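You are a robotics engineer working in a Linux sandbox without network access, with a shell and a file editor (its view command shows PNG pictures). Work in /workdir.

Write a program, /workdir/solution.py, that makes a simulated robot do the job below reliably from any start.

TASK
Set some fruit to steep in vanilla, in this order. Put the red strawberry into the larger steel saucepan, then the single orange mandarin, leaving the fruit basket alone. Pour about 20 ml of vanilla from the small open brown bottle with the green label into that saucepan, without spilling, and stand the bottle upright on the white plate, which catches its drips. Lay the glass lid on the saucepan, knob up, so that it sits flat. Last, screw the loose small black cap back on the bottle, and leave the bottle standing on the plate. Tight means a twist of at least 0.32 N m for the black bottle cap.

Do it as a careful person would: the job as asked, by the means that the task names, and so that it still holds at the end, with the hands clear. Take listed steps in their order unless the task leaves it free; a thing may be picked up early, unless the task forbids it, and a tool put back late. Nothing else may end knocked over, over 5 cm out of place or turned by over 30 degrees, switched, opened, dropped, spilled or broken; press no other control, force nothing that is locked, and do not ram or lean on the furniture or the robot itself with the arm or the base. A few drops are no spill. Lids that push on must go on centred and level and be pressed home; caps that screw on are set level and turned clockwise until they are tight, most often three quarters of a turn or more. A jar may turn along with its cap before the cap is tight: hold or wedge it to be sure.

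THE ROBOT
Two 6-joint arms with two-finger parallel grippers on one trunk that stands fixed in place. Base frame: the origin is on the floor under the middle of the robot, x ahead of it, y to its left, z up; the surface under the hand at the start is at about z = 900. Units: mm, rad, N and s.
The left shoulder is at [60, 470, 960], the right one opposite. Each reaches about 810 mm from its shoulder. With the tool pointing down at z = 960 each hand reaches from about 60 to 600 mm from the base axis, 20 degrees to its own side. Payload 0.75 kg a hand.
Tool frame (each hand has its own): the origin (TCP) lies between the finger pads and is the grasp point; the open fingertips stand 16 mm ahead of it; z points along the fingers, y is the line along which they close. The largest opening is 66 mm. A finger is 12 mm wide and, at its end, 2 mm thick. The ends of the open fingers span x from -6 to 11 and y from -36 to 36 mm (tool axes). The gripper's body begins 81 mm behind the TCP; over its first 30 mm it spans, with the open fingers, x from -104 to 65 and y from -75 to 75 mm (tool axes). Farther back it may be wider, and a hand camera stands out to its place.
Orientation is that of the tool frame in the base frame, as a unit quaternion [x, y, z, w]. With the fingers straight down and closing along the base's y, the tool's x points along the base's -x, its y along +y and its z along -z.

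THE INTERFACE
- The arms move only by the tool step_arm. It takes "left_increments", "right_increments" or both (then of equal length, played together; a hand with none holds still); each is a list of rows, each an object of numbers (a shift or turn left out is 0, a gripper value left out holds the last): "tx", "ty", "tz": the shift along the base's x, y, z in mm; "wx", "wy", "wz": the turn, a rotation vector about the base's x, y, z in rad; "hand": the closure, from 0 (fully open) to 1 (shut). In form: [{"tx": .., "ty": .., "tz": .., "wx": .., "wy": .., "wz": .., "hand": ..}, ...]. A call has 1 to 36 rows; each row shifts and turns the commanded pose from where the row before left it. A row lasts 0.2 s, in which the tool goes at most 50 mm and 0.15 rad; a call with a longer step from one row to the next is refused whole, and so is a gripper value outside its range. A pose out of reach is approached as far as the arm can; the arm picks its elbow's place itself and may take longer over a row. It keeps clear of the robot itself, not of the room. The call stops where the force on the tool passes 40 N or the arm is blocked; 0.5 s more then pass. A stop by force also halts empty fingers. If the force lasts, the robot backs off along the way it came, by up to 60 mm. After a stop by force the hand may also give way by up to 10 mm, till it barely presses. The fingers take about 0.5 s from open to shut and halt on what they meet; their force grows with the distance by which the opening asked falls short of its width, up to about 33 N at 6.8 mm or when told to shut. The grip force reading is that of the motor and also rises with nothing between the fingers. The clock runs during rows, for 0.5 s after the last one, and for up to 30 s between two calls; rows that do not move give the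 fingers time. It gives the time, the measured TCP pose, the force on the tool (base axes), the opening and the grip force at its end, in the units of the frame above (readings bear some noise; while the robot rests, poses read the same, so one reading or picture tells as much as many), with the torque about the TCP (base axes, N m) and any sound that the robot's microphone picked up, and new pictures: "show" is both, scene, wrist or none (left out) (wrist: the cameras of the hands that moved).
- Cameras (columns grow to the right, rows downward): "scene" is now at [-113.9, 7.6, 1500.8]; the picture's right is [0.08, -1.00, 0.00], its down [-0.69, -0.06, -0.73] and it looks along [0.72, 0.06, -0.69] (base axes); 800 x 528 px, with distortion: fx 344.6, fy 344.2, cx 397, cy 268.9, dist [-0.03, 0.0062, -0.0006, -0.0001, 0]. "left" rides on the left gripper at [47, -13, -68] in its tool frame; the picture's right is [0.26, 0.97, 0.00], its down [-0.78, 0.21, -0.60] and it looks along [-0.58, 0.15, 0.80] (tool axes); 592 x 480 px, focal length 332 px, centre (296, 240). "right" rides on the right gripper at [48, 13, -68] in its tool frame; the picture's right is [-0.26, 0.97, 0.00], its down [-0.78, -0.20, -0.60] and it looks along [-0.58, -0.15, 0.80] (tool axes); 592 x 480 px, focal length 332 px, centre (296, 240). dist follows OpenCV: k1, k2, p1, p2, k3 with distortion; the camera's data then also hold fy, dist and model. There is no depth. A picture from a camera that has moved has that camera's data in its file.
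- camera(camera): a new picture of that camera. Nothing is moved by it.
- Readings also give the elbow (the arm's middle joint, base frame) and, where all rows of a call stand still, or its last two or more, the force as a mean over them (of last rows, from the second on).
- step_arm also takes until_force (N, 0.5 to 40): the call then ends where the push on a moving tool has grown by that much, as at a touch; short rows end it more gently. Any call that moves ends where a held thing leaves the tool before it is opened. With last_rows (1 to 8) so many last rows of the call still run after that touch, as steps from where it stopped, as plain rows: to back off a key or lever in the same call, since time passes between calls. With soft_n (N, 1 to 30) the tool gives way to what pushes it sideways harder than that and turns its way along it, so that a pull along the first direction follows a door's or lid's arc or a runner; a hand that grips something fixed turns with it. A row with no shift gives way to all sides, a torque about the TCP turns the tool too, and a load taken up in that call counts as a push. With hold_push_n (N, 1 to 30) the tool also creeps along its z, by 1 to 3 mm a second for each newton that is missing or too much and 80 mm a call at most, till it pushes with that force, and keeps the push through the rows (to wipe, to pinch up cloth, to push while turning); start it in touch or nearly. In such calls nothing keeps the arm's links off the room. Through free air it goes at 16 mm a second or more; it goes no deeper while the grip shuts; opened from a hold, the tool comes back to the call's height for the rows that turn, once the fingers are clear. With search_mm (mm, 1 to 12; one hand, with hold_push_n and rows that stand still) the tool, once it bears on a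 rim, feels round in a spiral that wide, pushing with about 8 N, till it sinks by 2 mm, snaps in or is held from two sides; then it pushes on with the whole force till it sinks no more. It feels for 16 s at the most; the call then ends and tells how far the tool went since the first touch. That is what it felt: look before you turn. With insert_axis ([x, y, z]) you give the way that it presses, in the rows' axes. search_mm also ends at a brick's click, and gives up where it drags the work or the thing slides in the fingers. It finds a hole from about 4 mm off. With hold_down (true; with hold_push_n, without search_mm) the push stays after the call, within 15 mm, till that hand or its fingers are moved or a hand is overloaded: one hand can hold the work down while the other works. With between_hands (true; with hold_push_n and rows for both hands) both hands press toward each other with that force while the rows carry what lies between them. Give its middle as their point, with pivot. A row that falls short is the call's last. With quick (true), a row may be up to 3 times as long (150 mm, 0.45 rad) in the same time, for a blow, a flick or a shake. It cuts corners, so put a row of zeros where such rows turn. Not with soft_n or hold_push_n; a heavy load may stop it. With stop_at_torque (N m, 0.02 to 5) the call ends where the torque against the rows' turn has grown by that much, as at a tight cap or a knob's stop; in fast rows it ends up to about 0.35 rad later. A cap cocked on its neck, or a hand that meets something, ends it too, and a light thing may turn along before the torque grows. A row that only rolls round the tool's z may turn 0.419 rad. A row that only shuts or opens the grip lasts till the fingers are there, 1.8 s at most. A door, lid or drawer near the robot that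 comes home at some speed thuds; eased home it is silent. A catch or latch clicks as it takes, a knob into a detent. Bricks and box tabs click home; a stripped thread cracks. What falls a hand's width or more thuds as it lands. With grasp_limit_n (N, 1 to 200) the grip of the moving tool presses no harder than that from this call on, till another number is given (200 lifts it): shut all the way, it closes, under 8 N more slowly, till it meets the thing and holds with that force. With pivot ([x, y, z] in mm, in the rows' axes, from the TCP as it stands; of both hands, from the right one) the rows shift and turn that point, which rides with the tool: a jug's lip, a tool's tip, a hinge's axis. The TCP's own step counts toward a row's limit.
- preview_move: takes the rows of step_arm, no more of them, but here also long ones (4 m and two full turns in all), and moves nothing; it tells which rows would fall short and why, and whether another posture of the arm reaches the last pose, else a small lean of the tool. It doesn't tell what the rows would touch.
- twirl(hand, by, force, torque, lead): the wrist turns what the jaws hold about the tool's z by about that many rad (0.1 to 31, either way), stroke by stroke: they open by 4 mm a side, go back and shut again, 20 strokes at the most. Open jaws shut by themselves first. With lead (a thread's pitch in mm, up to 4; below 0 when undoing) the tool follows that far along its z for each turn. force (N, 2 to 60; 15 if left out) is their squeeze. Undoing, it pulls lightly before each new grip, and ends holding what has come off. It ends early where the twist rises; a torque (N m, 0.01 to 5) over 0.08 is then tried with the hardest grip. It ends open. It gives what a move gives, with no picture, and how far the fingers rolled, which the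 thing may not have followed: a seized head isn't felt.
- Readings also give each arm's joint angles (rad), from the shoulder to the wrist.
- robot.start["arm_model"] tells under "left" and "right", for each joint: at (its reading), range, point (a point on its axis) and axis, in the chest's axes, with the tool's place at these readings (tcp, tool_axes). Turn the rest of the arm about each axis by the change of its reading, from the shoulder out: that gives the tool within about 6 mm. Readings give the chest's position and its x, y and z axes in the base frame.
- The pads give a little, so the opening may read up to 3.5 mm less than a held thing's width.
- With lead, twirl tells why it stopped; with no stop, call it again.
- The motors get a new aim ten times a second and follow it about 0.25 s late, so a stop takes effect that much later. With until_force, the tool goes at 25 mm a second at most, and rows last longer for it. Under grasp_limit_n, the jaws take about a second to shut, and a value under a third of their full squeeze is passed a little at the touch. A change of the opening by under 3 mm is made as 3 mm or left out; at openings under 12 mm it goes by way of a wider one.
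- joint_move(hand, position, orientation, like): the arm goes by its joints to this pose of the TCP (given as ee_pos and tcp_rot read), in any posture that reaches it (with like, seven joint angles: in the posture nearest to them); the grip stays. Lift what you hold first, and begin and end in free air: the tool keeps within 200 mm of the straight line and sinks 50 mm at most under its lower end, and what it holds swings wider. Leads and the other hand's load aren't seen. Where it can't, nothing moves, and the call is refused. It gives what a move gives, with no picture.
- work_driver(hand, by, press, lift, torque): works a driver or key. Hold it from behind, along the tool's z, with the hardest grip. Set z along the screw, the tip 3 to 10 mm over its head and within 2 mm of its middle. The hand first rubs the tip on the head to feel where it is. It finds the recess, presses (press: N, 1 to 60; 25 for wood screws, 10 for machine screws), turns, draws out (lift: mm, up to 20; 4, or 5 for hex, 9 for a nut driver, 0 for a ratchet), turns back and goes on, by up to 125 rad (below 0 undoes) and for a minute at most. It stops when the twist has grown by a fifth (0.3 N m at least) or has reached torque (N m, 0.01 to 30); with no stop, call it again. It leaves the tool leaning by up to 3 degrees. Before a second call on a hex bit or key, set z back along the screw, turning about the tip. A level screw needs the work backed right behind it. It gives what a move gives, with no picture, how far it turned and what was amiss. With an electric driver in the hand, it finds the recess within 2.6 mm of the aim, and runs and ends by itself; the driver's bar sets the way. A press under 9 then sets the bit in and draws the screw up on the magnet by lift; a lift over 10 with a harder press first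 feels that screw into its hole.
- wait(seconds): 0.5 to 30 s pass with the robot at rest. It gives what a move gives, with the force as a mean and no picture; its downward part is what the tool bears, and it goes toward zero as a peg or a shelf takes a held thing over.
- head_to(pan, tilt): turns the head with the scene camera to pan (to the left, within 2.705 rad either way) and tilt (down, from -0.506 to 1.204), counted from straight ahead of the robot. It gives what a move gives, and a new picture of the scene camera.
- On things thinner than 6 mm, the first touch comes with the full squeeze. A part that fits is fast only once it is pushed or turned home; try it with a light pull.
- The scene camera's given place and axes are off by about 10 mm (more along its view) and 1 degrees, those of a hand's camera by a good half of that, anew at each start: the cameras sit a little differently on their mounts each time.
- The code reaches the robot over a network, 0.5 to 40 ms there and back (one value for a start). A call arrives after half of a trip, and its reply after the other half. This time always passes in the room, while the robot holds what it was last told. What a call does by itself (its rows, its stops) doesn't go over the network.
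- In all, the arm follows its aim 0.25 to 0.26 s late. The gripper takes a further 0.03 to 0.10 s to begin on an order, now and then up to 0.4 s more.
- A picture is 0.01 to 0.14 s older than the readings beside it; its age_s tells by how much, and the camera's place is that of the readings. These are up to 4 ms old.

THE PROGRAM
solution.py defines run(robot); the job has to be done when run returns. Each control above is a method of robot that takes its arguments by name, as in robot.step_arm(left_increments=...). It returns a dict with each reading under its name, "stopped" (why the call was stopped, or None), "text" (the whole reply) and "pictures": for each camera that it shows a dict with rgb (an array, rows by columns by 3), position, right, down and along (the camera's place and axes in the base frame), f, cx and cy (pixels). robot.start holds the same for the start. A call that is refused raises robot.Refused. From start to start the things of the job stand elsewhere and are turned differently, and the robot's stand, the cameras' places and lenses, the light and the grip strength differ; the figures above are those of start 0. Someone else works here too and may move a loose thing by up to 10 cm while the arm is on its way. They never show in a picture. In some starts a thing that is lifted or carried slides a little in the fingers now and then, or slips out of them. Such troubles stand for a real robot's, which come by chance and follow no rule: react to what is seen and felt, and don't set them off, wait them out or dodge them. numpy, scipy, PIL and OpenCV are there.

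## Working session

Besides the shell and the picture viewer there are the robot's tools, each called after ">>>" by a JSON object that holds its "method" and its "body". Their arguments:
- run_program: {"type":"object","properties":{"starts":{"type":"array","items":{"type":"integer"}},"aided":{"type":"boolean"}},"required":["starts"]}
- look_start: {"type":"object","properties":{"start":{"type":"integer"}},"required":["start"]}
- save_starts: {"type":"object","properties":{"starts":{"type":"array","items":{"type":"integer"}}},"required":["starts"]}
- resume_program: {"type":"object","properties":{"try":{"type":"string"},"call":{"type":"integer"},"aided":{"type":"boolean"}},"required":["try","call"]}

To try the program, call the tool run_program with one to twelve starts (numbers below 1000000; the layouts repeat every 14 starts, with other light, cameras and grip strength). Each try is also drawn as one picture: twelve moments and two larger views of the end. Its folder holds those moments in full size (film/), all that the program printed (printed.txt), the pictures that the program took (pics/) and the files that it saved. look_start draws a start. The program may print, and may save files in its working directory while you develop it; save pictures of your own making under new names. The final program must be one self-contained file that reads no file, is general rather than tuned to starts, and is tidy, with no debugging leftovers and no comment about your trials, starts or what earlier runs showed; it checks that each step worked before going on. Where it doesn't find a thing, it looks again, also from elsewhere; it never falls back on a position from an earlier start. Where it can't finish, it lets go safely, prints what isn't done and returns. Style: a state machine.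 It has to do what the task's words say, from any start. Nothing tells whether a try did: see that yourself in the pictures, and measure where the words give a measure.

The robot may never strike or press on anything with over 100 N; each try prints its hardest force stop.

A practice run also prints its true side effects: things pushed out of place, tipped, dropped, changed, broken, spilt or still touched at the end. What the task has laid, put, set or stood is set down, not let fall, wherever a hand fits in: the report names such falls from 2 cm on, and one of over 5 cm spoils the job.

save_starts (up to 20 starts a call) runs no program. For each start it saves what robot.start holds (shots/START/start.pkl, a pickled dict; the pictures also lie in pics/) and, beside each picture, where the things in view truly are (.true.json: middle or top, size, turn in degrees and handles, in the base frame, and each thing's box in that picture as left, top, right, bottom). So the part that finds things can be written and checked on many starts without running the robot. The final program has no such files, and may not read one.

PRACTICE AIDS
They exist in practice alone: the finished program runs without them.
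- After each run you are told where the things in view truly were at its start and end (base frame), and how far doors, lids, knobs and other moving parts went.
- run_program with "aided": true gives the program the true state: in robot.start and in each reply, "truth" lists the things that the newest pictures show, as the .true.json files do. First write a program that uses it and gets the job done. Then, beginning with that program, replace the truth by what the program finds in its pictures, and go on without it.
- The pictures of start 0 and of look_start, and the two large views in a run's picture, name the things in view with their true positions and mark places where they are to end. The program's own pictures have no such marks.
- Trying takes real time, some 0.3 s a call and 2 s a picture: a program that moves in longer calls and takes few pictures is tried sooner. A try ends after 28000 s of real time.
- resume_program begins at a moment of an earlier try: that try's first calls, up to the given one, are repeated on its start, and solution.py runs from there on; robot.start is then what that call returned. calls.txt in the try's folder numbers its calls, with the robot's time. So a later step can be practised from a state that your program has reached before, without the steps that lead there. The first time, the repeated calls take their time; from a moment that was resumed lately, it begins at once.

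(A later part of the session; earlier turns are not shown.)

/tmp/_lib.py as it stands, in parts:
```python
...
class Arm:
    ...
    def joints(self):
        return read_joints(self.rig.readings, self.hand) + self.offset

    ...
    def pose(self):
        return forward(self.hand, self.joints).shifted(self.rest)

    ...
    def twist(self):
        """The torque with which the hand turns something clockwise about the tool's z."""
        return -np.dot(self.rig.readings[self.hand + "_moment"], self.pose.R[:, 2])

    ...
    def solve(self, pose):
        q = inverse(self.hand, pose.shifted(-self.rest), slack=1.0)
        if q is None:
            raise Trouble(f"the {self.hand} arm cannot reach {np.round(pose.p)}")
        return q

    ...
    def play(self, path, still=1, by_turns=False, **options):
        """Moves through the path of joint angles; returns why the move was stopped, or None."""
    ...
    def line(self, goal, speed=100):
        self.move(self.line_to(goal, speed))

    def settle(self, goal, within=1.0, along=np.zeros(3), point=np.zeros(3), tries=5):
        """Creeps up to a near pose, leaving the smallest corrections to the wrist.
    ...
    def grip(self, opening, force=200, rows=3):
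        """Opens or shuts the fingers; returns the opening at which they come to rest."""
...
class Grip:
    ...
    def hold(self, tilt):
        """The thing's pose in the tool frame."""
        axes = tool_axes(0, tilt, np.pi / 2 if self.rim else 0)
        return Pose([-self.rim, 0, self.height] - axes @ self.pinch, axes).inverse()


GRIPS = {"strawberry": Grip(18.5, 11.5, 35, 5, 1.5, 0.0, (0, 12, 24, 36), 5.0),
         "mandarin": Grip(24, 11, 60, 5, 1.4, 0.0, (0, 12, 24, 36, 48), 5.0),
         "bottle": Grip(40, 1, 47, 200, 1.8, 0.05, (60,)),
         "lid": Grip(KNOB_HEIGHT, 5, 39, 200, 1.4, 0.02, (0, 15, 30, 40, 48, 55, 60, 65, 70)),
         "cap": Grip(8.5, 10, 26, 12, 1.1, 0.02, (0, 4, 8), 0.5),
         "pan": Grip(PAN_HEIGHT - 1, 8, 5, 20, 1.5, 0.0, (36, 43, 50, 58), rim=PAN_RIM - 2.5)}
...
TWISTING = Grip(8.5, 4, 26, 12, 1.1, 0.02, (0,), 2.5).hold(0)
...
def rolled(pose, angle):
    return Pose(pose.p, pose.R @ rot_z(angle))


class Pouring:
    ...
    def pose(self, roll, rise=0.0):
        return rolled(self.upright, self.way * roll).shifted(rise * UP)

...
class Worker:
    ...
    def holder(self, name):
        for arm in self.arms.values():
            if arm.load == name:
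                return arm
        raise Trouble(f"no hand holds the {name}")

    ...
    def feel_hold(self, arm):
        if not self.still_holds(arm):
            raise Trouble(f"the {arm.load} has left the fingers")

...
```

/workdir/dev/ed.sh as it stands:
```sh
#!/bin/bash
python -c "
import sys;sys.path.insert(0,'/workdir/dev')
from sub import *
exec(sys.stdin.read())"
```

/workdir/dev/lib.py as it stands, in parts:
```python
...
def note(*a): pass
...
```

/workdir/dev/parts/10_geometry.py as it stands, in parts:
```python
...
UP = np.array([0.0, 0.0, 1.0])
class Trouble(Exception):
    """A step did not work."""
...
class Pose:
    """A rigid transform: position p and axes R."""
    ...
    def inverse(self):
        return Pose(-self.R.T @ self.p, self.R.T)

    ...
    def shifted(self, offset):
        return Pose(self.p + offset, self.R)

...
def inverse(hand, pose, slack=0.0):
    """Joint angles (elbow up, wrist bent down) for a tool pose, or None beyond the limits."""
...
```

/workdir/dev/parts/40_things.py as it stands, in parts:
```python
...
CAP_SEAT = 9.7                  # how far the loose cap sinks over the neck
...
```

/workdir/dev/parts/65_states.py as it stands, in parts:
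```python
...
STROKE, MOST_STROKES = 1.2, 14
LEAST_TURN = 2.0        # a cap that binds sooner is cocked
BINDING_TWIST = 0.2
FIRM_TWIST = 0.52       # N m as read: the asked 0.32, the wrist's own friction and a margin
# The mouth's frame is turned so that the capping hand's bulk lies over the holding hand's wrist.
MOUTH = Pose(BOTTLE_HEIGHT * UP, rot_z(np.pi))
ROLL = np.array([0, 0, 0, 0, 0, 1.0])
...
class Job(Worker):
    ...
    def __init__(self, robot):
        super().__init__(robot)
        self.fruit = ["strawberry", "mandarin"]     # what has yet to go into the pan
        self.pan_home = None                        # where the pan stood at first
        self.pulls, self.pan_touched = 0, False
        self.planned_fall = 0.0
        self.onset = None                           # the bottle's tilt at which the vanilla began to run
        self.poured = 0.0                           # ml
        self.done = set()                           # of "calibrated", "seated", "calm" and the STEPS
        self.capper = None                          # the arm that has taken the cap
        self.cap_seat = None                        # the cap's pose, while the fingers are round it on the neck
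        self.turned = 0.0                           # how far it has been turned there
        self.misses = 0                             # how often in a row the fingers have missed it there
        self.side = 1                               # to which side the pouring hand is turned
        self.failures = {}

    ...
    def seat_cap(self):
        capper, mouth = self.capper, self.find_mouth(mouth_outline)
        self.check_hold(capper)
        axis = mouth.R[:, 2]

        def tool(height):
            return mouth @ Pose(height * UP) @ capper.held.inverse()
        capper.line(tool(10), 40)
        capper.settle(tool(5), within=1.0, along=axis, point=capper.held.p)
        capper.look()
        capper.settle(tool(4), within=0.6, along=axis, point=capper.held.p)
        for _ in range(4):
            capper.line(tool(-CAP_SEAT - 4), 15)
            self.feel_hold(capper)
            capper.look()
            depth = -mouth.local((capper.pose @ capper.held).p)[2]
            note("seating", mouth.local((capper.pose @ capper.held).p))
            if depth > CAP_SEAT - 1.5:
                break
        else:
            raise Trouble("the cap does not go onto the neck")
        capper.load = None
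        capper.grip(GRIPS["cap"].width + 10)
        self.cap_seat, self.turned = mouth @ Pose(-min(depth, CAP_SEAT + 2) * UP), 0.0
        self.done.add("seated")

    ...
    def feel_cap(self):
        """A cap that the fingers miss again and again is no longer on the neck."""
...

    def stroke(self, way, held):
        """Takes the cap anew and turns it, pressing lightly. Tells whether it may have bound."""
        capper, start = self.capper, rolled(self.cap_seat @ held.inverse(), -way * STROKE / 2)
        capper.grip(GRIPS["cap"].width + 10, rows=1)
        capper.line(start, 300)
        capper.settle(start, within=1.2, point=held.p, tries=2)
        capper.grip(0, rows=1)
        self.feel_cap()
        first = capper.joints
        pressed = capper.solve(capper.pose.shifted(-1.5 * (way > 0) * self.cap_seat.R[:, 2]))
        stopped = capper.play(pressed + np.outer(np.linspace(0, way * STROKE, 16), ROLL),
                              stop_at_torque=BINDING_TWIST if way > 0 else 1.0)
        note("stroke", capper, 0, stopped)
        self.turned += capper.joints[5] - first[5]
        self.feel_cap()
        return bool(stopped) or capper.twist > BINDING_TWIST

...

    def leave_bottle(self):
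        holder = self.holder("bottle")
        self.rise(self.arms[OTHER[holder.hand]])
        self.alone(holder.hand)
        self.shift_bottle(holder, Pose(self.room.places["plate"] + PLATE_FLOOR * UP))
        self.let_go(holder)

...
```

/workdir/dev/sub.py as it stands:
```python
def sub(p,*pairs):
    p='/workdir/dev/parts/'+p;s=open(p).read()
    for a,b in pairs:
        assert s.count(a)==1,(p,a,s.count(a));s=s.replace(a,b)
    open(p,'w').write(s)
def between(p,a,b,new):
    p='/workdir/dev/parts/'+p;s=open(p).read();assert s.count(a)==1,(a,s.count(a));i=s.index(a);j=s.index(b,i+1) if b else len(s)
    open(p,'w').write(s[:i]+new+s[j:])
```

```bash
cd /workdir/dev; ./ed.sh <<'E'
between('65_states.py',"    def stroke(self, way, held):","    def leave_bottle",'''    def retake_cap(self, way, held):
        """Takes the cap anew, with the wrist wound back for a stroke."""
        capper, start = self.capper, rolled(self.cap_seat @ held.inverse(), -way * STROKE / 2)
        capper.grip(GRIPS["cap"].width + 10, rows=1)
        capper.line(start, 300)
        capper.settle(start, within=1.2, point=held.p, tries=2)
        capper.grip(0, rows=1)
        self.feel_cap()

    def stroke(self, way):
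        """Turns the cap, pressing lightly. Tells whether it may have bound."""
        capper, first = self.capper, self.capper.joints
        pressed = capper.solve(capper.pose.shifted(-1.5 * (way > 0) * self.cap_seat.R[:, 2]))
        stopped = capper.play(pressed + np.outer(np.linspace(0, way * STROKE, 16), ROLL),
                              stop_at_torque=BINDING_TWIST if way > 0 else 1.0)
        note("stroke", capper, 0, stopped)
        self.turned += capper.joints[5] - first[5]
        self.feel_cap()
        return bool(stopped) or capper.twist > BINDING_TWIST

    def wrench(self, wanted):
        """Turns the cap on by small steps while it binds, till it has taken the wanted twist."""
        bound, self.twist = self.twist > BINDING_TWIST, 0.0
        for step in range(20):
            self.capper.play([self.capper.joints + 0.02 * ROLL], still=3)
            note("stroke", self.capper, 0, None)
            self.twist = max(self.twist, self.capper.twist)
            self.feel_cap()
            if self.twist > wanted or step > 3 and not bound and self.twist < BINDING_TWIST:
                break

    def tighten_cap(self):
        for _ in range(MOST_STROKES):
            self.feel_hold(self.holder("bottle"))
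            self.retake_cap(1, TWISTING)
            before = self.twist
            if before <= BINDING_TWIST and not self.stroke(1):
                continue
            early = self.turned < LEAST_TURN
            self.wrench(COCKED_TWIST if early else FIRM_TWIST)
            if early and self.twist > COCKED_TWIST:
                break
            if self.twist > FIRM_TWIST or min(before, self.twist) > LEAST_TWIST:
                return self.done.add("tight")
        held = GRIPS["cap"].hold(0)
        for _ in range(min(int(self.turned / STROKE) + 1, 5)):
            self.retake_cap(-1, held)
            self.stroke(-1)
        self.capper.load, self.capper.held, self.cap_seat = "cap", held, None
        self.done.discard("seated")
        raise Trouble("the cap does not run on its thread")

''')
sub('65_states.py',
('''BINDING_TWIST = 0.2
FIRM_TWIST = 0.52       # N m as read: the asked 0.32, the wrist's own friction and a margin
''','''BINDING_TWIST, COCKED_TWIST = 0.2, 0.3
# N m as read: the asked 0.32 and the wrist's own friction; and that with a margin, for fingers that hold it
LEAST_TWIST, FIRM_TWIST = 0.44, 0.52
'''),
('''        self.turned = 0.0                           # how far it has been turned there
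''','''        self.turned, self.twist = 0.0, 0.0          # how far it has been turned there, and how hard of late
'''),
('''        self.cap_seat, self.turned = mouth @ Pose(-min(depth, CAP_SEAT + 2) * UP), 0.0
''','''        self.cap_seat = mouth @ Pose(-min(depth, CAP_SEAT + 2) * UP)
        self.turned, self.twist = 0.0, 0.0
'''))
E
cat parts/10_geometry.py | tail -n +30; cat parts/40_things.py
```

```text
def unit(v):
    return v / np.linalg.norm(v, axis=-1, keepdims=True)


def rot(vector):
    return Rotation.from_rotvec(vector).as_matrix()


def rotvec(matrix):
    return Rotation.from_matrix(matrix).as_rotvec()


def rot_y(a):
    return np.array([[np.cos(a), 0, np.sin(a)], [0, 1, 0], [-np.sin(a), 0, np.cos(a)]])


def rot_z(a):
    return np.array([[np.cos(a), -np.sin(a), 0], [np.sin(a), np.cos(a), 0], [0, 0, 1]])


def heading(a):
    return np.array([np.cos(a), np.sin(a), 0.0])


def at_height(point, z):
    return np.array([point[0], point[1], z], float)


def flat_distance(a, b):
    return np.linalg.norm(np.asarray(a)[..., :2] - np.asarray(b)[..., :2], axis=-1)


def angle_between(a, b):
    return np.arccos(np.clip(unit(a) @ unit(b), -1, 1))


class Pose:
    """A rigid transform: position p and axes R."""

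    def __init__(self, p=(0.0, 0.0, 0.0), R=np.eye(3)):
        self.p, self.R = np.array(p, float), np.array(R, float)

    def __matmul__(self, other):
        return Pose(self.p + self.R @ other.p, self.R @ other.R)

    def inverse(self):
        return Pose(-self.R.T @ self.p, self.R.T)

    def place(self, points):
        return np.asarray(points, float) @ self.R.T + self.p

    def local(self, points):
        return (np.asarray(points, float) - self.p) @ self.R

    def shifted(self, offset):
        return Pose(self.p + offset, self.R)

    def nudged(self, step):
        """Shifted by step[:3] and turned about its own origin by step[3:]."""
        return Pose(self.p + step[:3], rot(step[3:]) @ self.R)

    def turned(self, vector, pivot):
        return Pose(pivot + rot(vector) @ (self.p - pivot), rot(vector) @ self.R)

    def step_to(self, other):
        return np.r_[other.p - self.p, rotvec(other.R @ self.R.T)]


def tool_axes(yaw, tilt, roll=0.0):
    """Fingers down, leaning forward by tilt toward the heading yaw, rolled about themselves."""
    return rot_z(yaw) @ rot_y(np.pi - tilt) @ rot_z(roll)


def bearing(hand, point):
    """The heading from a shoulder to a point."""
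    return np.arctan2(point[1] - SHOULDER[hand][1], point[0] - SHOULDER[hand][0])


def polar_pose(hand, yaw, radius, z, tilt, roll=0.0):
    return Pose(at_height(SHOULDER[hand] + radius * heading(yaw), z), tool_axes(yaw, tilt, roll))


def arm_chain(hand, q):
    """Elbow, wrist and tool pose at the joint angles q."""
    elbow = SHOULDER[hand] + UPPER_ARM * (rot_z(q[0]) @ rot_y(q[1] + UPPER_BEND))[:, 2]
    forearm = rot_z(q[0]) @ rot_y(q[1] + q[2])
    wrist = elbow + FOREARM * forearm[:, 2]
    axes = forearm @ rot_z(q[3]) @ rot_y(q[4]) @ rot_z(q[5])
    return elbow, wrist, Pose(wrist + HAND_LENGTH * axes[:, 2], axes)


def forward(hand, q):
    return arm_chain(hand, q)[2]


def inverse(hand, pose, slack=0.0):
    """Joint angles (elbow up, wrist bent down) for a tool pose, or None beyond the limits."""
    wrist = pose.p - HAND_LENGTH * pose.R[:, 2] - SHOULDER[hand]
    length = np.linalg.norm(wrist)
    if not 100 < length < UPPER_ARM + FOREARM:
        return None
    yaw = np.arctan2(wrist[1], wrist[0])
    lean = np.arctan2(np.hypot(wrist[0], wrist[1]), wrist[2])
    upper = lean - np.arccos((UPPER_ARM**2 + length**2 - FOREARM**2) / (2 * UPPER_ARM * length))
    fore = lean + np.arccos((FOREARM**2 + length**2 - UPPER_ARM**2) / (2 * FOREARM * length))
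    W = (rot_z(yaw) @ rot_y(fore)).T @ pose.R
    q = np.array([yaw, upper - UPPER_BEND, fore - upper + UPPER_BEND, np.arctan2(W[1, 2], W[0, 2]),
                  np.arccos(np.clip(W[2, 2], -1, 1)), np.arctan2(W[2, 1], -W[2, 0])])
    margin = slack * np.array([0.03, 0.03, 0.15, 0.03, 0.03, 0.03])
    return q if np.all((q > JOINT_LOW - margin) & (q < JOINT_HIGH + margin)) else None


def span(hand, pose):
    """The distance from shoulder to wrist."""
    return np.linalg.norm(pose.p - HAND_LENGTH * pose.R[:, 2] - SHOULDER[hand])


def read_joints(reply, hand):
    q = np.array(reply[hand + "_joint angles"], float)[[0, 1, 3, 4, 5, 6]]
    return q * np.where([1, 0, 0, 1, 0, 1], INWARD[hand], 1.0)


# ----------------------------------------------------------------------------------------------
# The things of the job: their shapes, and how they are found in pictures
# ----------------------------------------------------------------------------------------------

# A thing's frame has its origin in the middle of its underside.
PAN_INSIDE, PAN_RIM, PAN_HEIGHT, PAN_FLOOR = 82.0, 89.2, 92.7, 4.0
PLATE_WELL, PLATE_RIM, PLATE_HEIGHT, PLATE_FLOOR = 66.0, 100.0, 20.4, 6.0
LID_RIM, LID_RIM_HEIGHT, KNOB_RADIUS, KNOB_HEIGHT = 89.9, 10.7, 21.0, 52.0
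LID_SEAT = PAN_HEIGHT - 5.5     # how high the lid's underside lies when it is on the pan
BOTTLE_RADIUS, BOTTLE_HEIGHT, LABEL = 24.7, 123.5, (10.0, 65.5)
CAP_RADIUS, CAP_HEIGHT, CAP_TOP = 13.5, 16.0, (13.3, 15.7)
CAP_SEAT = 9.7                  # how far the loose cap sinks over the neck
LID_GLASS, MOUTH_OUTSIDE, MOUTH_INSIDE = 78.8, 10.0, 8.5
KNOB_PROFILE = ((0, 31.2), (11.8, 31.2), (8.8, 41.4), (12, 44.5), (19.1, 47), (20.3, 49), (20.8, 53.6),
                (19.3, 56.7), (12.3, 58.6), (0, 58.6))
BOTTLE_PROFILE = ((0, 0), (22.5, 0), (24.7, 3), (24.7, 68), (23.5, 75), (21.5, 80.3), (16.5, 85.8),
                  (11.1, 90.7), (10.2, 95), (11.6, 107.2), (9.9, 111), (9.9, 123.5), (0, 123.5))
CAP_PROFILE = ((0, 0), (13.5, 0), (13.5, 14.8), (12.3, 16), (0, 16))
FRUIT = ("strawberry", "mandarin")
SMALL = FRUIT + ("bottle", "cap")
SEARCH_LOW, SEARCH_HIGH = np.array([220.0, -520.0]), np.array([780.0, 600.0])


def tone(picture, name):
    """Channels that are the higher, the more a pixel is bright, dark or warm; or all three colours."""
    if name not in picture.tones:
        r, g, b = cv2.split(cv2.GaussianBlur(picture.rgb.astype(np.float32), (0, 0), 0.6))
        picture.tones[name] = {"bright": lambda: [np.sqrt(r + g + b) / 14],
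                               "dark": lambda: [np.sqrt(r + g + b) / -14],
                               "warm": lambda: [4 * (r - b) / (r + b + 300)],
                               "any": lambda: [np.sqrt(channel) / 8 for channel in (r, g, b)]}[name]()
    return picture.tones[name]


def coloured(picture, name):
    r, g, b = cv2.split(cv2.GaussianBlur(picture.rgb.astype(np.float32), (0, 0), 1.5))
    if name == "red":
        return (r > 1.55 * g + 6) & (r > 1.55 * b + 6) & (g - b < 0.2 * (r - b))
    if name == "orange":
        return (r > 1.6 * b + 30) & (g - b > 0.2 * (r - b)) & (g - b < 0.75 * (r - b))
    return (g > 1.15 * r + 4) & (b > 1.05 * r + 2) & (b < 1.1 * g)


# An outline is a list of edges: the tone that is high inside, and points with their tangents and
# outward directions.

def radials(angles):
    return np.c_[np.cos(angles), np.sin(angles), 0 * angles]


def arc(name, radius, z, angles, outward=None):
    radial = radials(angles)
    outward = radial if outward is None else np.tile(outward, (len(angles), 1))
    return name, radius * radial + z * UP, np.cross(UP, radial), outward


def silhouette(name, profile, eye, spacing):
    """The edge, as seen from the eye, of a turned body with these corners (radius, z) from below up."""
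    radius, z = np.transpose(profile)
    dr, dz = np.diff(radius), np.diff(z)
    facing, distance = np.arctan2(eye[1], eye[0]), np.hypot(eye[0], eye[1])
    halves = np.arccos(np.clip((dz * radius[:-1] + dr * (eye[2] - z[:-1])) / (dz * distance + 1e-9), -1, 1))
    normals = unit(np.c_[dz, -dr])
    rows = []    # angle, radius, z, the tangent's radial, round and upward parts, the normal's two

    def shares(length):
        count = int(length / spacing + 0.5)
        return (np.arange(count) + 0.5) / max(count, 1)
    for k, half in enumerate(halves):
        if 0 < half < np.pi:
            rows += [(half, radius[k] + s * dr[k], z[k] + s * dz[k], dr[k], 0, dz[k], *normals[k])
                     for s in shares(np.hypot(dr[k], dz[k]))]
        if k:
            turn = halves[k - 1] - half
            rows += [(half + s * turn, radius[k], z[k], 0, 1, 0, *(normals[k] + normals[k - 1]))
                     for s in shares(abs(turn) * radius[k])]
    rows = np.tile(np.reshape(rows, (-1, 8)), (2, 1))
    radial = radials(facing + rows[:, 0] * np.repeat([1, -1], len(rows) // 2))
    points = rows[:, 1:2] * radial + rows[:, 2:3] * UP
    tangents = unit(rows[:, 3:4] * radial + rows[:, 4:5] * np.cross(UP, radial) + rows[:, 5:6] * UP)
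    levels = np.arange(z[0] + 0.5, z[-1], 2)
    share = (levels - points[:, 2:]) / (eye[2] - points[:, 2:] + 1e-6)
    passing = np.linalg.norm(points[:, None, :2] + share[..., None] * (eye - points)[:, None, :2], axis=2)
    free = np.all(passing > np.interp(levels, z, radius) - 0.4, 1)
    return name, points[free], tangents[free], (rows[:, 6:7] * radial + rows[:, 7:8] * UP)[free]


FULL_CIRCLE = np.linspace(0, 2 * np.pi, 120, endpoint=False)


def ring_outline(radius, z):
    return lambda eye: [arc("bright", radius, z, FULL_CIRCLE)]


def lid_outline(eye):
    """From above its steel ring, from close by its knob."""
    edges = []
    if eye[2] > 110:
        edges += [arc("bright", LID_RIM, LID_RIM_HEIGHT, FULL_CIRCLE),
                  arc("any", LID_GLASS, LID_RIM_HEIGHT, FULL_CIRCLE[::2])]
    if np.linalg.norm(eye) < 330 or not edges:
        edges.append(silhouette("any", KNOB_PROFILE, eye, 3))
    return edges


def ball_outline(radius, half_height, middle):
    axes = np.array([radius, radius, half_height])

    def outline(eye):
        toward = (eye - middle * UP) / axes
        u = unit(np.cross(toward, [1.0, 0.1, 0.0]))
        angles = np.linspace(0, 2 * np.pi, 48, endpoint=False)[:, None]
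        radial = np.cos(angles) * u + np.sin(angles) * np.cross(unit(toward), u)
        share = 1 / max(toward @ toward, 1.1)
        rim = share * toward + np.sqrt(1 - share) * radial
        return [("warm", rim * axes + middle * UP, unit(np.cross(toward, radial) * axes), radial)]
    return outline


def bottle_outline(eye):
    """Without the top, which the cap may cover."""
    name, *edge = silhouette("any", BOTTLE_PROFILE, eye, 4)
    half = np.arccos(min(BOTTLE_RADIUS / (np.hypot(eye[0], eye[1]) + 1e-6), 1))
    front = np.arctan2(eye[1], eye[0]) + half * np.linspace(-0.85, 0.85, int(10 * half))
    return [(name, *(part[edge[0][:, 2] < 106] for part in edge)),
            arc("bright", BOTTLE_RADIUS, LABEL[1], front, UP), arc("bright", BOTTLE_RADIUS, LABEL[0], front, -UP)]


def mouth_outline(_):
    return [arc("any", radius, 0, FULL_CIRCLE[::3]) for radius in (MOUTH_OUTSIDE, MOUTH_INSIDE)]


def capped_outline(eye):
    """The cap on the neck, in the mouth's frame."""
    return [silhouette("any", np.array(CAP_PROFILE) - [0, CAP_SEAT + 2], eye, 2.5)]


def cap_outline(eye):
    return [silhouette("dark", CAP_PROFILE, eye, 2.5)]


def probes(pictures, outline, pose):
    """For each edge in view: picture, tone, points, pixels, normals and pixels per mm; and how many
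    whole outlines' worth that is."""
    found, visible = [], 0.0
    for picture in pictures:
        edges = outline(pose.local(picture.pose.p))
        for name, points, tangents, outwards in edges:
            uv, along, out = (picture.project(pose.place(points + 0.1 * d)) for d in (0, tangents, outwards))
            normals = (along - uv)[:, ::-1] * [1, -1]
            normals /= np.linalg.norm(normals, axis=1, keepdims=True) + 1e-9
            normals *= np.where(((out - uv) * normals).sum(1, keepdims=True) < 0, 1, -1)
            depth = picture.pose.local(pose.place(points))[:, 2]
            shown = picture.shows(uv, 4) & (depth > 25)
            if shown.any():
                visible += shown.sum() / sum(len(edge[1]) for edge in edges)
                found.append((picture, name, points[shown], uv[shown], normals[shown],
                              picture.f / np.median(depth[shown])))
    return found, visible


def best_match(edges, guess, basis):
    """The step, among the likely ones, that lays the edges on the most contrast."""
    tables, slopes, pitches = [], [], []
    for picture, name, points, uv, normals, scale in edges:
        slope = np.transpose([((picture.project(guess.nudged(0.01 * column).place(points)) - uv) * normals).sum(1)
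                              for column in basis.T]) * 100
        pitch = max(np.linalg.norm(slope, axis=1).max() / 20, 0.5)
        table = np.maximum(slopes_across(tone(picture, name), uv, normals, pitch * np.arange(-60, 61)), 0)
        table = (table / (table + 0.05)).astype(np.float32)
        tables.append(cv2.GaussianBlur(table, (13, 1), 1.6) - cv2.blur(table, (31, 1)))
        slopes.append(slope / pitch)
    table, slope = np.vstack(tables), np.vstack(slopes)
    _, strengths, directions = np.linalg.svd(slope, full_matrices=False)
    ranges = [np.linspace(-2.5, 2.5, 2 * int(1.2 * strength / np.sqrt(len(slope))) + 1) * (strength**2 > len(slope))
              for strength in strengths[:3]]
    steps = np.stack(np.meshgrid(*ranges), -1).reshape(-1, len(ranges)) @ directions[:3]
    steps = steps[(steps**2).sum(1) < 8]
    columns = np.clip(np.round(steps @ slope.T).astype(int) + 60, 0, 120)
    return steps[np.argmax(table[np.arange(len(table)), columns].mean(1) - 0.003 * (steps**2).sum(1))]


def fit_outline(pictures, outline, guess, basis, slack=0.5):
    """Moves an outline onto the pictures' edges. The basis' columns are its likely shifts and turns.

    Returns the pose, the share of the visible outline that lies on edges, and how many whole
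    outlines' worth was visible.
    """
    def misfit(x):
        pose = guess.nudged(basis @ x)
        return np.concatenate([((picture.project(pose.place(points)) - found) * normals).sum(1) / noise
                               for picture, points, found, normals, noise in seen] + [x])

    edges, visible = probes(pictures, outline, guess)
    if sum(len(edge[2]) for edge in edges) < 10:
        return guess, 0.0, visible
    step = best_match(edges, guess, basis)
    for reach in (2.5, 2.0):
        edges, visible = probes(pictures, outline, guess.nudged(basis @ step))
        seen = []
        for picture, name, points, uv, normals, scale in edges:
            offset, slope = strongest_edges(tone(picture, name), uv, normals, max(2 * reach * slack * scale, reach))
            good = slope > 0.035
            seen.append((picture, points[good], (uv + offset[:, None] * normals)[good], normals[good],
                         np.hypot(0.5, scale * slack)))
        if sum(len(edge[1]) for edge in seen) < 10:
            return guess, 0.0, visible
        step = least_squares(misfit, step, loss="cauchy", max_nfev=8).x
    fitting = np.sum(np.abs(misfit(step)[:-len(step)]) < 1.1)
    return guess.nudged(basis @ step), fitting / sum(len(edge[2]) for edge in edges), visible


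def sliding(spread):
    """The basis of a thing that may stand elsewhere on its floor."""
    return spread * np.eye(6)[:, :2]


def about(basis, pivot, origin):
    """A basis of shifts and turns of the pivot, as those of the origin."""
    return np.vstack([basis[:3] + np.cross(basis[3:].T, origin - pivot).T, basis[3:]])


def blob_guesses(colour, height, area):
    """Places under patches of a colour that have about the right size."""
    def guesses(pictures, floor):
        found = []
        for picture in pictures:
            mask = cv2.morphologyEx((coloured(picture, colour) & picture.clear).astype(np.uint8),
                                    cv2.MORPH_CLOSE, np.ones((7, 7), np.uint8))
            _, _, stats, middles = cv2.connectedComponentsWithStats(mask)
            for pixels, uv in zip(stats[1:, 4], middles[1:]):
                point = picture.on_level(uv, floor + height)
                share = pixels * (picture.pose.local(point)[2] / picture.f) ** 2 / area
                if pixels > 25 and 0.12 < share < 2.5:
                    if colour == "teal":
                        point = point + 18 * unit(at_height(point - picture.pose.p, 0))
                    found.append((abs(np.log(share)), at_height(point, floor)))
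        return [point for _, point in sorted(found, key=lambda entry: entry[0])]
    return guesses


def ring_guesses(name, radius, height):
    """Places where the pictures, laid flat at the ring's height, show a circle of its size."""
    pitch = min(2.5, radius / 9)
    size = ((SEARCH_HIGH - SEARCH_LOW) / pitch).astype(int)
    y, x = np.mgrid[-int(radius / pitch) - 3:int(radius / pitch) + 4,
                    -int(radius / pitch) - 3:int(radius / pitch) + 4].astype(np.float32) + 1e-3
    ring = np.exp(-0.5 * (np.hypot(x, y) - radius / pitch) ** 2)
    ring /= ring.sum()

    def guesses(pictures, floor):
        votes, voters = 0.0, 0.3
        for picture in pictures:
            view = floor + height, SEARCH_LOW, size, pitch
            flat = picture.from_above(tone(picture, name)[0], *view)
            valid = cv2.erode(picture.from_above(picture.clear.astype(np.float32), *view), np.ones((3, 3)))
            rows, columns = np.indices(flat.shape)
            points = np.stack([columns * pitch + SEARCH_LOW[0], rows * pitch + SEARCH_LOW[1],
                               np.full(flat.shape, floor + height)], -1)
            valid = ((valid > 0.99) & (picture.pose.local(points)[..., 2] > 10)).astype(np.float32)
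            gy, gx = np.gradient(cv2.GaussianBlur(flat, (0, 0), 0.7))
            weight = valid / (np.hypot(gx, gy) + 0.08)
            votes = votes - sum(cv2.filter2D(g * weight, -1, ring * d / np.hypot(x, y),
                                             borderType=cv2.BORDER_CONSTANT) for g, d in ((gx, x), (gy, y)))
            voters = voters + cv2.filter2D(valid, -1, ring, borderType=cv2.BORDER_CONSTANT)
        score = (votes / voters).astype(np.float32)
        peaks = np.argwhere((score == cv2.dilate(score, np.ones((15, 15)))) & (score > 0.08))
        peaks = peaks[np.argsort(-score[tuple(peaks.T)])]
        return [at_height(peak[::-1] * pitch + SEARCH_LOW, floor) for peak in peaks]
    return guesses


class Kind:
    """How a thing looks, and the columns (radius, height) that it fills."""

    def __init__(self, guesses, outline, slack, columns, colour=None, share=0.0, least=0.45):
        self.guesses, self.outline, self.slack, self.columns = guesses, outline, slack, columns
        self.colour, self.share, self.least = colour, share, least
        self.middle = np.vstack([edge[1] for edge in outline(np.array([500.0, 0, 500]))])[:, 2].mean()

    def shows_colour(self, picture, pose):
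        points = np.vstack([edge[1] for edge in self.outline(pose.local(picture.pose.p))])
        inside = picture.clear & ~picture.hiding(pose.place(points)).clear
        return inside.sum() > 30 and coloured(picture, self.colour)[inside].mean() > self.share

    def fit(self, pictures, guess, basis):
        """Like fit_outline; the colour of a thing that has one counts for it or against it."""
        pose, support, visible = fit_outline(pictures, self.outline, guess, basis, self.slack)
        if self.colour:
            support += 0.15 if any(self.shows_colour(picture, pose) for picture in pictures) else -0.15
        return pose, support, visible


KINDS = {
    "plate": Kind(ring_guesses("bright", PLATE_RIM, PLATE_HEIGHT), ring_outline(PLATE_RIM, PLATE_HEIGHT),
                  0.6, []),
    "pan": Kind(ring_guesses("bright", PAN_RIM, PAN_HEIGHT), ring_outline(PAN_RIM, PAN_HEIGHT), 0.6,
                [(PAN_RIM, PAN_HEIGHT)]),
    "lid": Kind(ring_guesses("bright", LID_RIM, LID_RIM_HEIGHT), lid_outline, 0.5,
                [(LID_RIM, 16), (60, 30), (KNOB_RADIUS, 58)]),
    "strawberry": Kind(blob_guesses("red", 20, 1250), ball_outline(18.3, 22, 18.5), 1.8, [(22, 44)], "red", 0.4),
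    "mandarin": Kind(blob_guesses("orange", 23, 2800), ball_outline(32, 27.5, 22.5), 1.5, [(31, 46)], "orange", 0.4),
    "bottle": Kind(blob_guesses("teal", 34, 1100), bottle_outline, 0.5,
                   [(BOTTLE_RADIUS, 85), (13, BOTTLE_HEIGHT)], "teal", 0.02),
    "cap": Kind(ring_guesses("dark", CAP_RADIUS + 1, CAP_HEIGHT - 5), cap_outline, 0.4,
                [(CAP_RADIUS, CAP_HEIGHT)]),
}
# On the dark counter, what stands out of the cap is the sheen of its top.
FALLEN_CAP = Kind(ring_guesses("bright", *CAP_TOP), ring_outline(*CAP_TOP), 0.4, [], least=0.66)


def kind_on(name, floor):
    return FALLEN_CAP if name == "cap" and floor < COUNTER + 1 else KINDS[name]


def find(name, pictures, floor=COUNTER, near=None, within=140, least=0.0):
    """The place of a thing that stands on the floor, or None where the pictures do not show it."""
    kind = kind_on(name, floor)
    tried, best = [], (max(least, kind.least), None)

    def guesses():
        if near is not None:
            yield at_height(near, floor)
        yield from kind.guesses(pictures, floor)
    for guess in guesses():
        if (np.any(guess[:2] < SEARCH_LOW) or np.any(guess[:2] > SEARCH_HIGH)
                or near is not None and flat_distance(guess, near) > within
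                or any(flat_distance(guess, other) < 10 for other in tried)):
            continue
        pose, support, visible = kind.fit(pictures, Pose(guess), sliding(6))
        note("fit", name, guess, pose, support, visible)
        if support > 0.75 and visible > 0.14 and near is not None and flat_distance(pose.p, near) < 5:
            return pose.p
        tried.append(pose.p if support > 0.6 else np.zeros(3))
        best = max(best, (support * min(visible / 0.6, 1), pose.p), key=lambda option: option[0])
        if len(tried) > 4:
            break
    return best[1]


def true_scale(pictures):
    """By how much the pictures' common frame must grow for the steel rings to have their known size."""
    ratios = []
    for name in ("pan", "lid"):
        place = find(name, pictures)
        for picture in pictures if place is not None else ():
            toward = np.r_[unit(picture.pose.p - place), 0, 0, 0]
            pose, support, visible = fit_outline([picture], KINDS[name].outline, Pose(place),
                                                 np.c_[sliding(1.5), 3 * toward])
            if support > 0.6 and visible > 0.75:
                ratios.append((picture.pose.p[2] - pose.p[2]) / (picture.pose.p[2] - COUNTER))
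    return np.clip(np.median(ratios), 0.985, 1.015) if ratios else 1.0
```

```bash
cd /workdir/dev; cat parts/45_room.py parts/50_arms.py
```

```text
# ----------------------------------------------------------------------------------------------
# The shape of the hand, and the room that it has
# ----------------------------------------------------------------------------------------------

# Cross sections (z, x from, x to, y from, y to) in the tool frame; a finger's y counts from the
# half opening.
FINGER_SHAPE = ((15.5, -2, 9, 0, 3), (-14.5, -12, 15, 3, 15), (-38, -22, 19, 5, 24),
                (-50, -29, 28, 6, 29), (-62, -30, 24, 6, 29), (-76, -25, 20, 6, 29))
BODY_SHAPES = (((-77, -30, 25, -75, 75), (-103, -30, 25, -75, 75)),
               ((-108, -104, -100, -25, 25), (-125, -112, -55, -25, 25), (-140, -119, -40, -25, 25),
                (-160, -78, -35, -25, 25)),
               ((-103, -40, 20, -32, 32), (-200, -35, 35, -35, 35)))


def skin(sections, spacing):
    """Points on the sides and ends of a body given by rectangular cross sections."""
    sections = np.array(sections, float)
    levels = np.vstack([np.linspace(a, b, int((a[0] - b[0]) / spacing) + 1, endpoint=False)
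                        for a, b in zip(sections, sections[1:])] + [sections[-1]])
    points = []
    for z, x0, x1, y0, y1 in levels:
        x, y = np.meshgrid(np.linspace(x0, x1, int((x1 - x0) / spacing) + 2),
                           np.linspace(y0, y1, int((y1 - y0) / spacing) + 2))
        outside = (x == x0) | (x == x1) | (y == y0) | (y == y1) | (z == levels[0, 0])
        points.append(np.c_[x[outside], y[outside], np.full(outside.sum(), z)])
    return np.vstack(points)


COUNTER_FRONT = 275.0
FINGER_SKIN = skin(FINGER_SHAPE, 10)
BODY_SKIN = np.vstack([skin(shape, 15) for shape in BODY_SHAPES])
CAMERA_SKIN = skin(((-69, 44, 52, -13, 13), (-80, 40, 66, -13, 13), (-96, 48, 58, -13, 13)), 13)


def hand_skin(hand, opening):
    finger = FINGER_SKIN + [0, opening / 2, 0]
    return np.vstack([finger, finger * [1, -1, 1], BODY_SKIN, CAMERA_SKIN + [0, 15 * INWARD[hand], 0]])


def forearm_skin(hand, q):
    """Points on the forearm, in the base frame."""
    elbow, wrist, _ = arm_chain(hand, q)
    across = 32 * heading(q[0] + np.pi / 2)
    sides = [across - 15 * UP, -35 * UP, -across - 15 * UP, 35 * UP]
    return (np.linspace(wrist, elbow, 16)[:, None] + sides).reshape(-1, 3)


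def load_skin(name):
    return np.vstack([radius * radials(FULL_CIRCLE[::5]) + z * UP
                      for radius, top in KINDS[name].columns for z in np.linspace(0, top, int(top / 20) + 2)])


def strain(hand, pose):
    """How ill a pose suits the arm: stretched out, wrist straight or rolled far. None: out of reach."""
    q = inverse(hand, pose)
    if q is None or q[4] < 0.22:
        return None
    return (3 * max(0.75 - q[2], 0) + 0.8 * max(1.2 - q[2], 0) + 3 * max(0.5 - q[4], 0)
            + 2 * max(q[4] - 1.9, 0) + max(abs(q[3]) - 1.9, 0) + 0.5 * max(abs(q[5]) - 2.2, 0))


class Room:
    """Where the things of the job stand."""

    def __init__(self):
        self.places = {}

    def update(self, name, place):
        """Notes a thing's place. If it has moved, what lies in it or on it has gone along."""
        bears = {"pan": self.in_pan, "plate": self.on_plate}.get(name)
        if bears and name in self.places and flat_distance(place, self.places[name]) > 8:
            for other in SMALL:
                if other in self.places and bears(self.places[other]):
                    self.places[other] = self.places[other] + place - self.places[name]
        self.places[name] = place

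    def in_pan(self, point):
        return "pan" in self.places and flat_distance(point, self.places["pan"]) < PAN_INSIDE

    def on_plate(self, point):
        return "plate" in self.places and flat_distance(point, self.places["plate"]) < PLATE_WELL + 10

    def floor(self, name, point):
        """The height at which the thing would stand at this point."""
        if name == "lid" and self.in_pan(point):
            return COUNTER + LID_SEAT
        if name in SMALL and self.on_plate(point):
            return COUNTER + PLATE_FLOOR
        return COUNTER + PAN_FLOOR * (name in FRUIT and self.in_pan(point))

    def above_ground(self, points):
        """The least height of the points over the counter and the plate."""
        radius = flat_distance(points, self.places["plate"])
        plate = np.interp(radius, [PLATE_WELL, PLATE_RIM, PLATE_RIM + 3, PLATE_RIM + 8],
                          [PLATE_FLOOR, PLATE_HEIGHT, PLATE_HEIGHT, 0])
        return (points[:, 2] - COUNTER - plate).min()

    def clearance(self, points, without=()):
        """The least distance of the points from the things, each taken as upright columns."""
        columns = np.array([[*place[:2], radius, place[2] + top] for name, place in self.places.items()
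                            if name not in without for radius, top in KINDS[name].columns] + [[0, 0, 0, 0]])
        points = points[points[:, 2] < max(columns[:, 3].max() + 40, points[:, 2].min() + 1)]
        aside = flat_distance(points[:, None], columns) - columns[:, 2]
        above = points[:, 2:] - columns[:, 3]
        return np.where((aside > 0) & (above > 0), np.hypot(aside, above), np.maximum(aside, above)).min()

    def is_free(self, name, spot):
        return self.clearance(spot[None] + UP, [name]) > KINDS[name].columns[0][0] + 10

    def free_spots(self, name):
        """Places to stand a thing on: first on the plate, then on the counter beside it."""
        plate, radius = self.places["plate"], KINDS[name].columns[0][0]
        offsets = [0, (PLATE_WELL - radius - 2) / 2, PLATE_WELL - radius - 2,
                   PLATE_RIM + radius + 15, PLATE_RIM + radius + 60, PLATE_RIM + radius + 110]
        for offset in offsets:
            for angle in np.linspace(0, 2 * np.pi, 16 if offset else 1, endpoint=False):
                spot = plate + offset * heading(angle)
                spot = at_height(spot, self.floor(name, spot))
                if COUNTER_FRONT + radius + 15 < spot[0] < self.places["pan"][0] - 40 and self.is_free(name, spot):
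                    yield spot
# ----------------------------------------------------------------------------------------------
# The arms
# ----------------------------------------------------------------------------------------------

SAG = np.array([0.0, 0.011, 0.012, 0.0, 0.0, 0.0])
OFFSET_SPREAD = np.array([0.01, 0.008, 0.008, 0.04, 0.02, 0.03])
PLAY = np.array([0.003, 0.004, 0.004, 0.02, 0.01, 0.015])
ROW_KEYS = ("tx", "ty", "tz", "wx", "wy", "wz")
MAX_ROWS = 36
JOINT_PACE = np.array([1500, 1500, 1200, 900, 900, 700])


def jacobian(hand, q):
    pose = forward(hand, q)
    return np.transpose([pose.step_to(forward(hand, q + 1e-5 * d)) / 1e-5 for d in np.eye(6)])


def dead_band(hand, q):
    """How far each joint's command must lead before the joint overcomes its friction."""
    reach = flat_distance(arm_chain(hand, q)[1], SHOULDER[hand])
    return np.array([0.002, 0.0075 + 0.000026 * reach, 0.0055, 0.002, 0.0025, 0.002])


def eased(count):
    """Shares of a move after each row, gentle at both ends."""
    t = np.arange(1, count + 1) / count
    return t - 0.7 * np.sin(2 * np.pi * t) / (2 * np.pi)


class Rig:
    """The robot, its latest readings and the map that its cameras go by."""

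    def __init__(self, robot):
        self.robot, self.readings, self.map = robot, dict(robot.start), None
        self.arms = {hand: Arm(self, hand) for hand in HANDS}

    def call(self, control, **arguments):
        try:
            reply = getattr(self.robot, control)(**arguments)
        except self.robot.Refused as refusal:
            raise Trouble(f"{control} was refused: {refusal}") from refusal
        self.readings.update(reply)
        return reply


class Arm:
    """One arm. Its poses are true ones: the readings corrected by what its camera has seen."""

    def __init__(self, rig, hand):
        self.rig, self.hand = rig, hand
        self.mount = NOMINAL_MOUNT[hand]
        self.offset = np.zeros(6)    # true joint angles less their readings
        self.rest = np.zeros(3)      # the position error that those offsets leave
        self.load = None             # the name of the thing held
        self.held = Pose()           # its pose in the tool frame
        self.wound = np.zeros(6)     # where each joint stands in its friction's dead band

    @property
    def joints(self):
        return read_joints(self.rig.readings, self.hand) + self.offset

    @property
    def pose(self):
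        return forward(self.hand, self.joints).shifted(self.rest)

    @property
    def opening(self):
        return self.rig.readings[self.hand + "_gripper_width"]

    @property
    def twist(self):
        """The torque with which the hand turns something clockwise about the tool's z."""
        return -np.dot(self.rig.readings[self.hand + "_moment"], self.pose.R[:, 2])

    def skin(self):
        """Points on the hand and on what it holds, in the tool frame."""
        points = hand_skin(self.hand, self.opening)
        return np.vstack([points, self.held.place(load_skin(self.load))]) if self.load else points

    def bulk(self, q=None):
        """Points on the forearm, the hand and its load at these joint angles, in the base frame."""
        q = self.joints if q is None else q
        return np.vstack([forward(self.hand, q).shifted(self.rest).place(self.skin()), forearm_skin(self.hand, q)])

    def solve(self, pose):
        q = inverse(self.hand, pose.shifted(-self.rest), slack=1.0)
        if q is None:
            raise Trouble(f"the {self.hand} arm cannot reach {np.round(pose.p)}")
        return q

    def picture(self):
        reply = self.rig.call("camera", camera=self.hand)
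        picture = Picture(reply["pictures"][self.hand], self.hand, self.opening)
        picture.pose = self.pose @ self.mount
        picture.mask_fingers(self.mount)
        return picture

    def look(self):
        """A picture whose pose, and the arm's with it, is corrected on the counter's speckles."""
        picture = self.picture()
        self.rig.map.locate(picture)
        if picture.located:
            self.believe(picture.pose @ self.mount.inverse())
        return picture

    def believe(self, pose):
        weight = 1 / np.array([0.7, 0.7, 0.7, 0.001, 0.001, 0.001])
        for _ in range(2):
            J = jacobian(self.hand, self.joints) * weight[:, None]
            error = forward(self.hand, self.joints).step_to(pose) * weight
            self.offset = self.offset + np.linalg.solve(J.T @ J + np.diag(OFFSET_SPREAD**-2), J.T @ error)
        self.rest = pose.p - forward(self.hand, self.joints).p

    def wobble(self, point):
        """The basis of the errors that the arm's play leaves in the pose of a point on it."""
        turns = about(jacobian(self.hand, self.joints) * PLAY, self.pose.p, point)
        return np.c_[turns, np.eye(6)[:, :3]]

    def parts(self):
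        """Clouds of points whose hulls cover the fingers, the hand, the forearm and the upper arm."""
        elbow, wrist, _ = arm_chain(self.hand, self.joints)
        points, count = self.pose.place(hand_skin(self.hand, self.opening)), len(FINGER_SKIN)
        ball = 45 * np.vstack([np.eye(3), -np.eye(3)])
        return [points[:count], points[count:2 * count], points[2 * count:],
                np.vstack([wrist + ball, elbow + ball]), np.vstack([SHOULDER[self.hand] + ball, elbow + ball])]

    def rows_along(self, path, by_turns):
        """Rows that lead the joints through the path, ahead by their friction.

        By turns, the one of shoulder and elbow that stands still is eased first.
        """
        previous, way = self.joints, np.zeros(6)
        aims = [previous + self.wound - SAG]
        for q in path:
            idle = (q == previous) & np.array([0, 1, 1, 0, 0, 0], bool)
            if by_turns and idle.any():
                self.wound, way = np.where(idle, 0, self.wound), np.where(idle, 0, way)
                aims.append(previous + self.wound - SAG)
            turning = (np.abs(q - previous) > 0.0004) & (np.sign(q - previous) != way)
            way = np.where(turning, np.sign(q - previous), way)
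            jump = 0.85 * turning * (way * dead_band(self.hand, q) - self.wound)
            self.wound = self.wound + jump
            if len(aims) == 1 and abs(jump[1]) > 0.008:
                aims.append(previous + self.wound - SAG)
            aims.append(q + self.wound - SAG)
            previous = q
        poses = [forward(self.hand, aim - self.offset) for aim in aims]
        rows = []
        for step in (a.step_to(b) for a, b in zip(poses, poses[1:])):
            parts = int(max(np.linalg.norm(step[:3]) / 49, np.linalg.norm(step[3:]) / 0.147)) + 1
            rows += [dict(zip(ROW_KEYS, map(float, step / parts)))] * parts
        return rows, way

    def send(self, rows, **options):
        for begin in range(0, len(rows), MAX_ROWS):
            reply = self.rig.call("step_arm", **{self.hand + "_increments": rows[begin:begin + MAX_ROWS]},
                                  **options)
            if reply["stopped"]:
                self.wound = np.minimum(SAG, dead_band(self.hand, self.joints))
                return reply["stopped"]
        return None

    def play(self, path, still=1, by_turns=False, **options):
        """Moves through the path of joint angles; returns why the move was stopped, or None."""
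        first = self.joints
        rows, way = self.rows_along(path, by_turns)
        rows += [{}] * still
        stopped = self.send(rows, **options)
        if stopped:
            return stopped
        band = dead_band(self.hand, self.joints)
        farthest_back = (np.vstack([first, path]) * way).min(0)
        freed = self.joints * way - farthest_back > 0.002
        self.wound = np.where(freed, way * band, np.clip(self.wound + path[-1] - self.joints, -band, band))
        return None

    def stairs(self, path):
        """The path with shoulder and elbow taking turns, whichever raises the hand first."""
        steps = [self.joints]
        for index, q in enumerate(path):
            change = (q - steps[-1])[1:3]
            if change.prod() < 0 and min(q[2], steps[-1][2]) < 1.15:
                if np.abs(change * [2, 1]).max() < 0.05 and index < len(path) - 1:
                    continue
                steps.append(np.where(np.arange(6) == 1 + change.argmax(), steps[-1], q))
            steps.append(q)
        return np.array(steps[1:])

    def move(self, path):
        """Plays a path. An outstretched arm is often stopped by its own friction: it then goes on,
        with shoulder and elbow taking turns, for as long as that gets it further."""
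        path, in_vain, least_gap = np.array(path), 0, np.inf
        stopped = self.play(path)
        while stopped:
            gaps = np.abs(path - self.joints).sum(1)
            ahead = np.abs(np.diff(path[gaps.argmin():], axis=0)).sum() + gaps.min()
            in_vain = in_vain + 1 if ahead > least_gap - 0.01 else 0
            if "force" not in stopped or span(self.hand, self.pose) < 530 or in_vain > 2:
                raise Trouble(f"the {self.hand} arm was stopped: {stopped}")
            if gaps[-1] < 0.03:
                return
            path, least_gap = path[min(gaps.argmin() + 1, len(path) - 1):], min(ahead, least_gap)
            stopped = self.play(self.stairs(path), by_turns=True)

    def rows_for(self, goal, speed):
        step = self.pose.step_to(goal)
        return int(max(np.linalg.norm(step[:3]) / (0.2 * speed), np.linalg.norm(step[3:]) * 700 / speed)) + 1

    def arc_to(self, goal, speed, rise=0.0):
        """The joints' shortest way to the pose, with the shoulder raised by rise in its middle."""
        start, end = self.joints, self.solve(goal)
        count = max(self.rows_for(goal, speed), int((np.abs(end - start) * JOINT_PACE).max() / speed))
        shares = eased(count + int(rise * 2000 / speed))[:, None]
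        bump = np.sqrt(np.abs(np.sin(np.pi * shares))) * rise * np.array([0, -1, 0, 0, 0, 0])
        return np.clip(start + shares * (end - start) + bump, JOINT_LOW - 0.15, JOINT_HIGH + 0.03)

    def swing(self, goal, speed=200):
        self.move(self.arc_to(goal, speed))

    def line_to(self, goal, speed):
        start = self.pose
        step = start.step_to(goal)
        return [self.solve(start.nudged(share * step)) for share in eased(self.rows_for(goal, speed))]

    def through(self, poses, speed):
        """The joint angles along straight lines through the poses, at an even pace."""
        corners = np.array([self.joints] + [self.solve(pose) for pose in poses])
        places = np.array([self.pose.p] + [pose.p for pose in poses])
        lengths = np.r_[0, np.cumsum(np.linalg.norm(np.diff(places, axis=0), axis=1) + 1e-3)]
        at = lengths[-1] * eased(int(lengths[-1] / (0.2 * speed)) + 1)
        return np.transpose([np.interp(at, lengths, angles) for angles in corners.T])

    def line(self, goal, speed=100):
        self.move(self.line_to(goal, speed))

    def settle(self, goal, within=1.0, along=np.zeros(3), point=np.zeros(3), tries=5):
        """Creeps up to a near pose, leaving the smallest corrections to the wrist.

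        What counts is the place of a point of the tool frame, and that hardly in the direction along.
        """
        weight = np.diag(1 / np.array([1, 1, 1, 0.012, 0.012, 0.012]))
        weight[:3, :3] -= 0.85 * np.outer(along, along)
        weight = weight @ about(np.eye(6), goal.p, goal.place(point))
        for _ in range(tries):
            error = weight @ self.pose.step_to(goal)
            if np.linalg.norm(error[:3]) < within and np.linalg.norm(error[3:]) < 1.5 * within:
                break
            J = weight @ jacobian(self.hand, self.joints)
            reluctance = np.array([100, 150, 60, 15, 15, 15.0])
            step = np.linalg.solve(J.T @ J + np.diag(reluctance**2), J.T @ error)
            step[np.abs(step) < 0.0008] = 0
            self.move([self.joints + step])
        note("settled", self, goal, _)

    def roll(self, angle, rows=1):
        """Turns the wrist on from its last command, which small steps follow most evenly."""
        step = angle / rows * forward(self.hand, self.joints - self.offset).R[:, 2]
        self.send([dict(zip(ROW_KEYS[3:], map(float, step)))] * rows + [{}])

    def grip(self, opening, force=200, rows=3):
        """Opens or shuts the fingers; returns the opening at which they come to rest."""
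        closure = float(np.clip(1 - opening / MAX_OPENING, 0, 1))
        for _ in range(2):
            if not self.send([{"hand": closure}] + [{}] * rows, grasp_limit_n=force):
                break
        return self.opening
```

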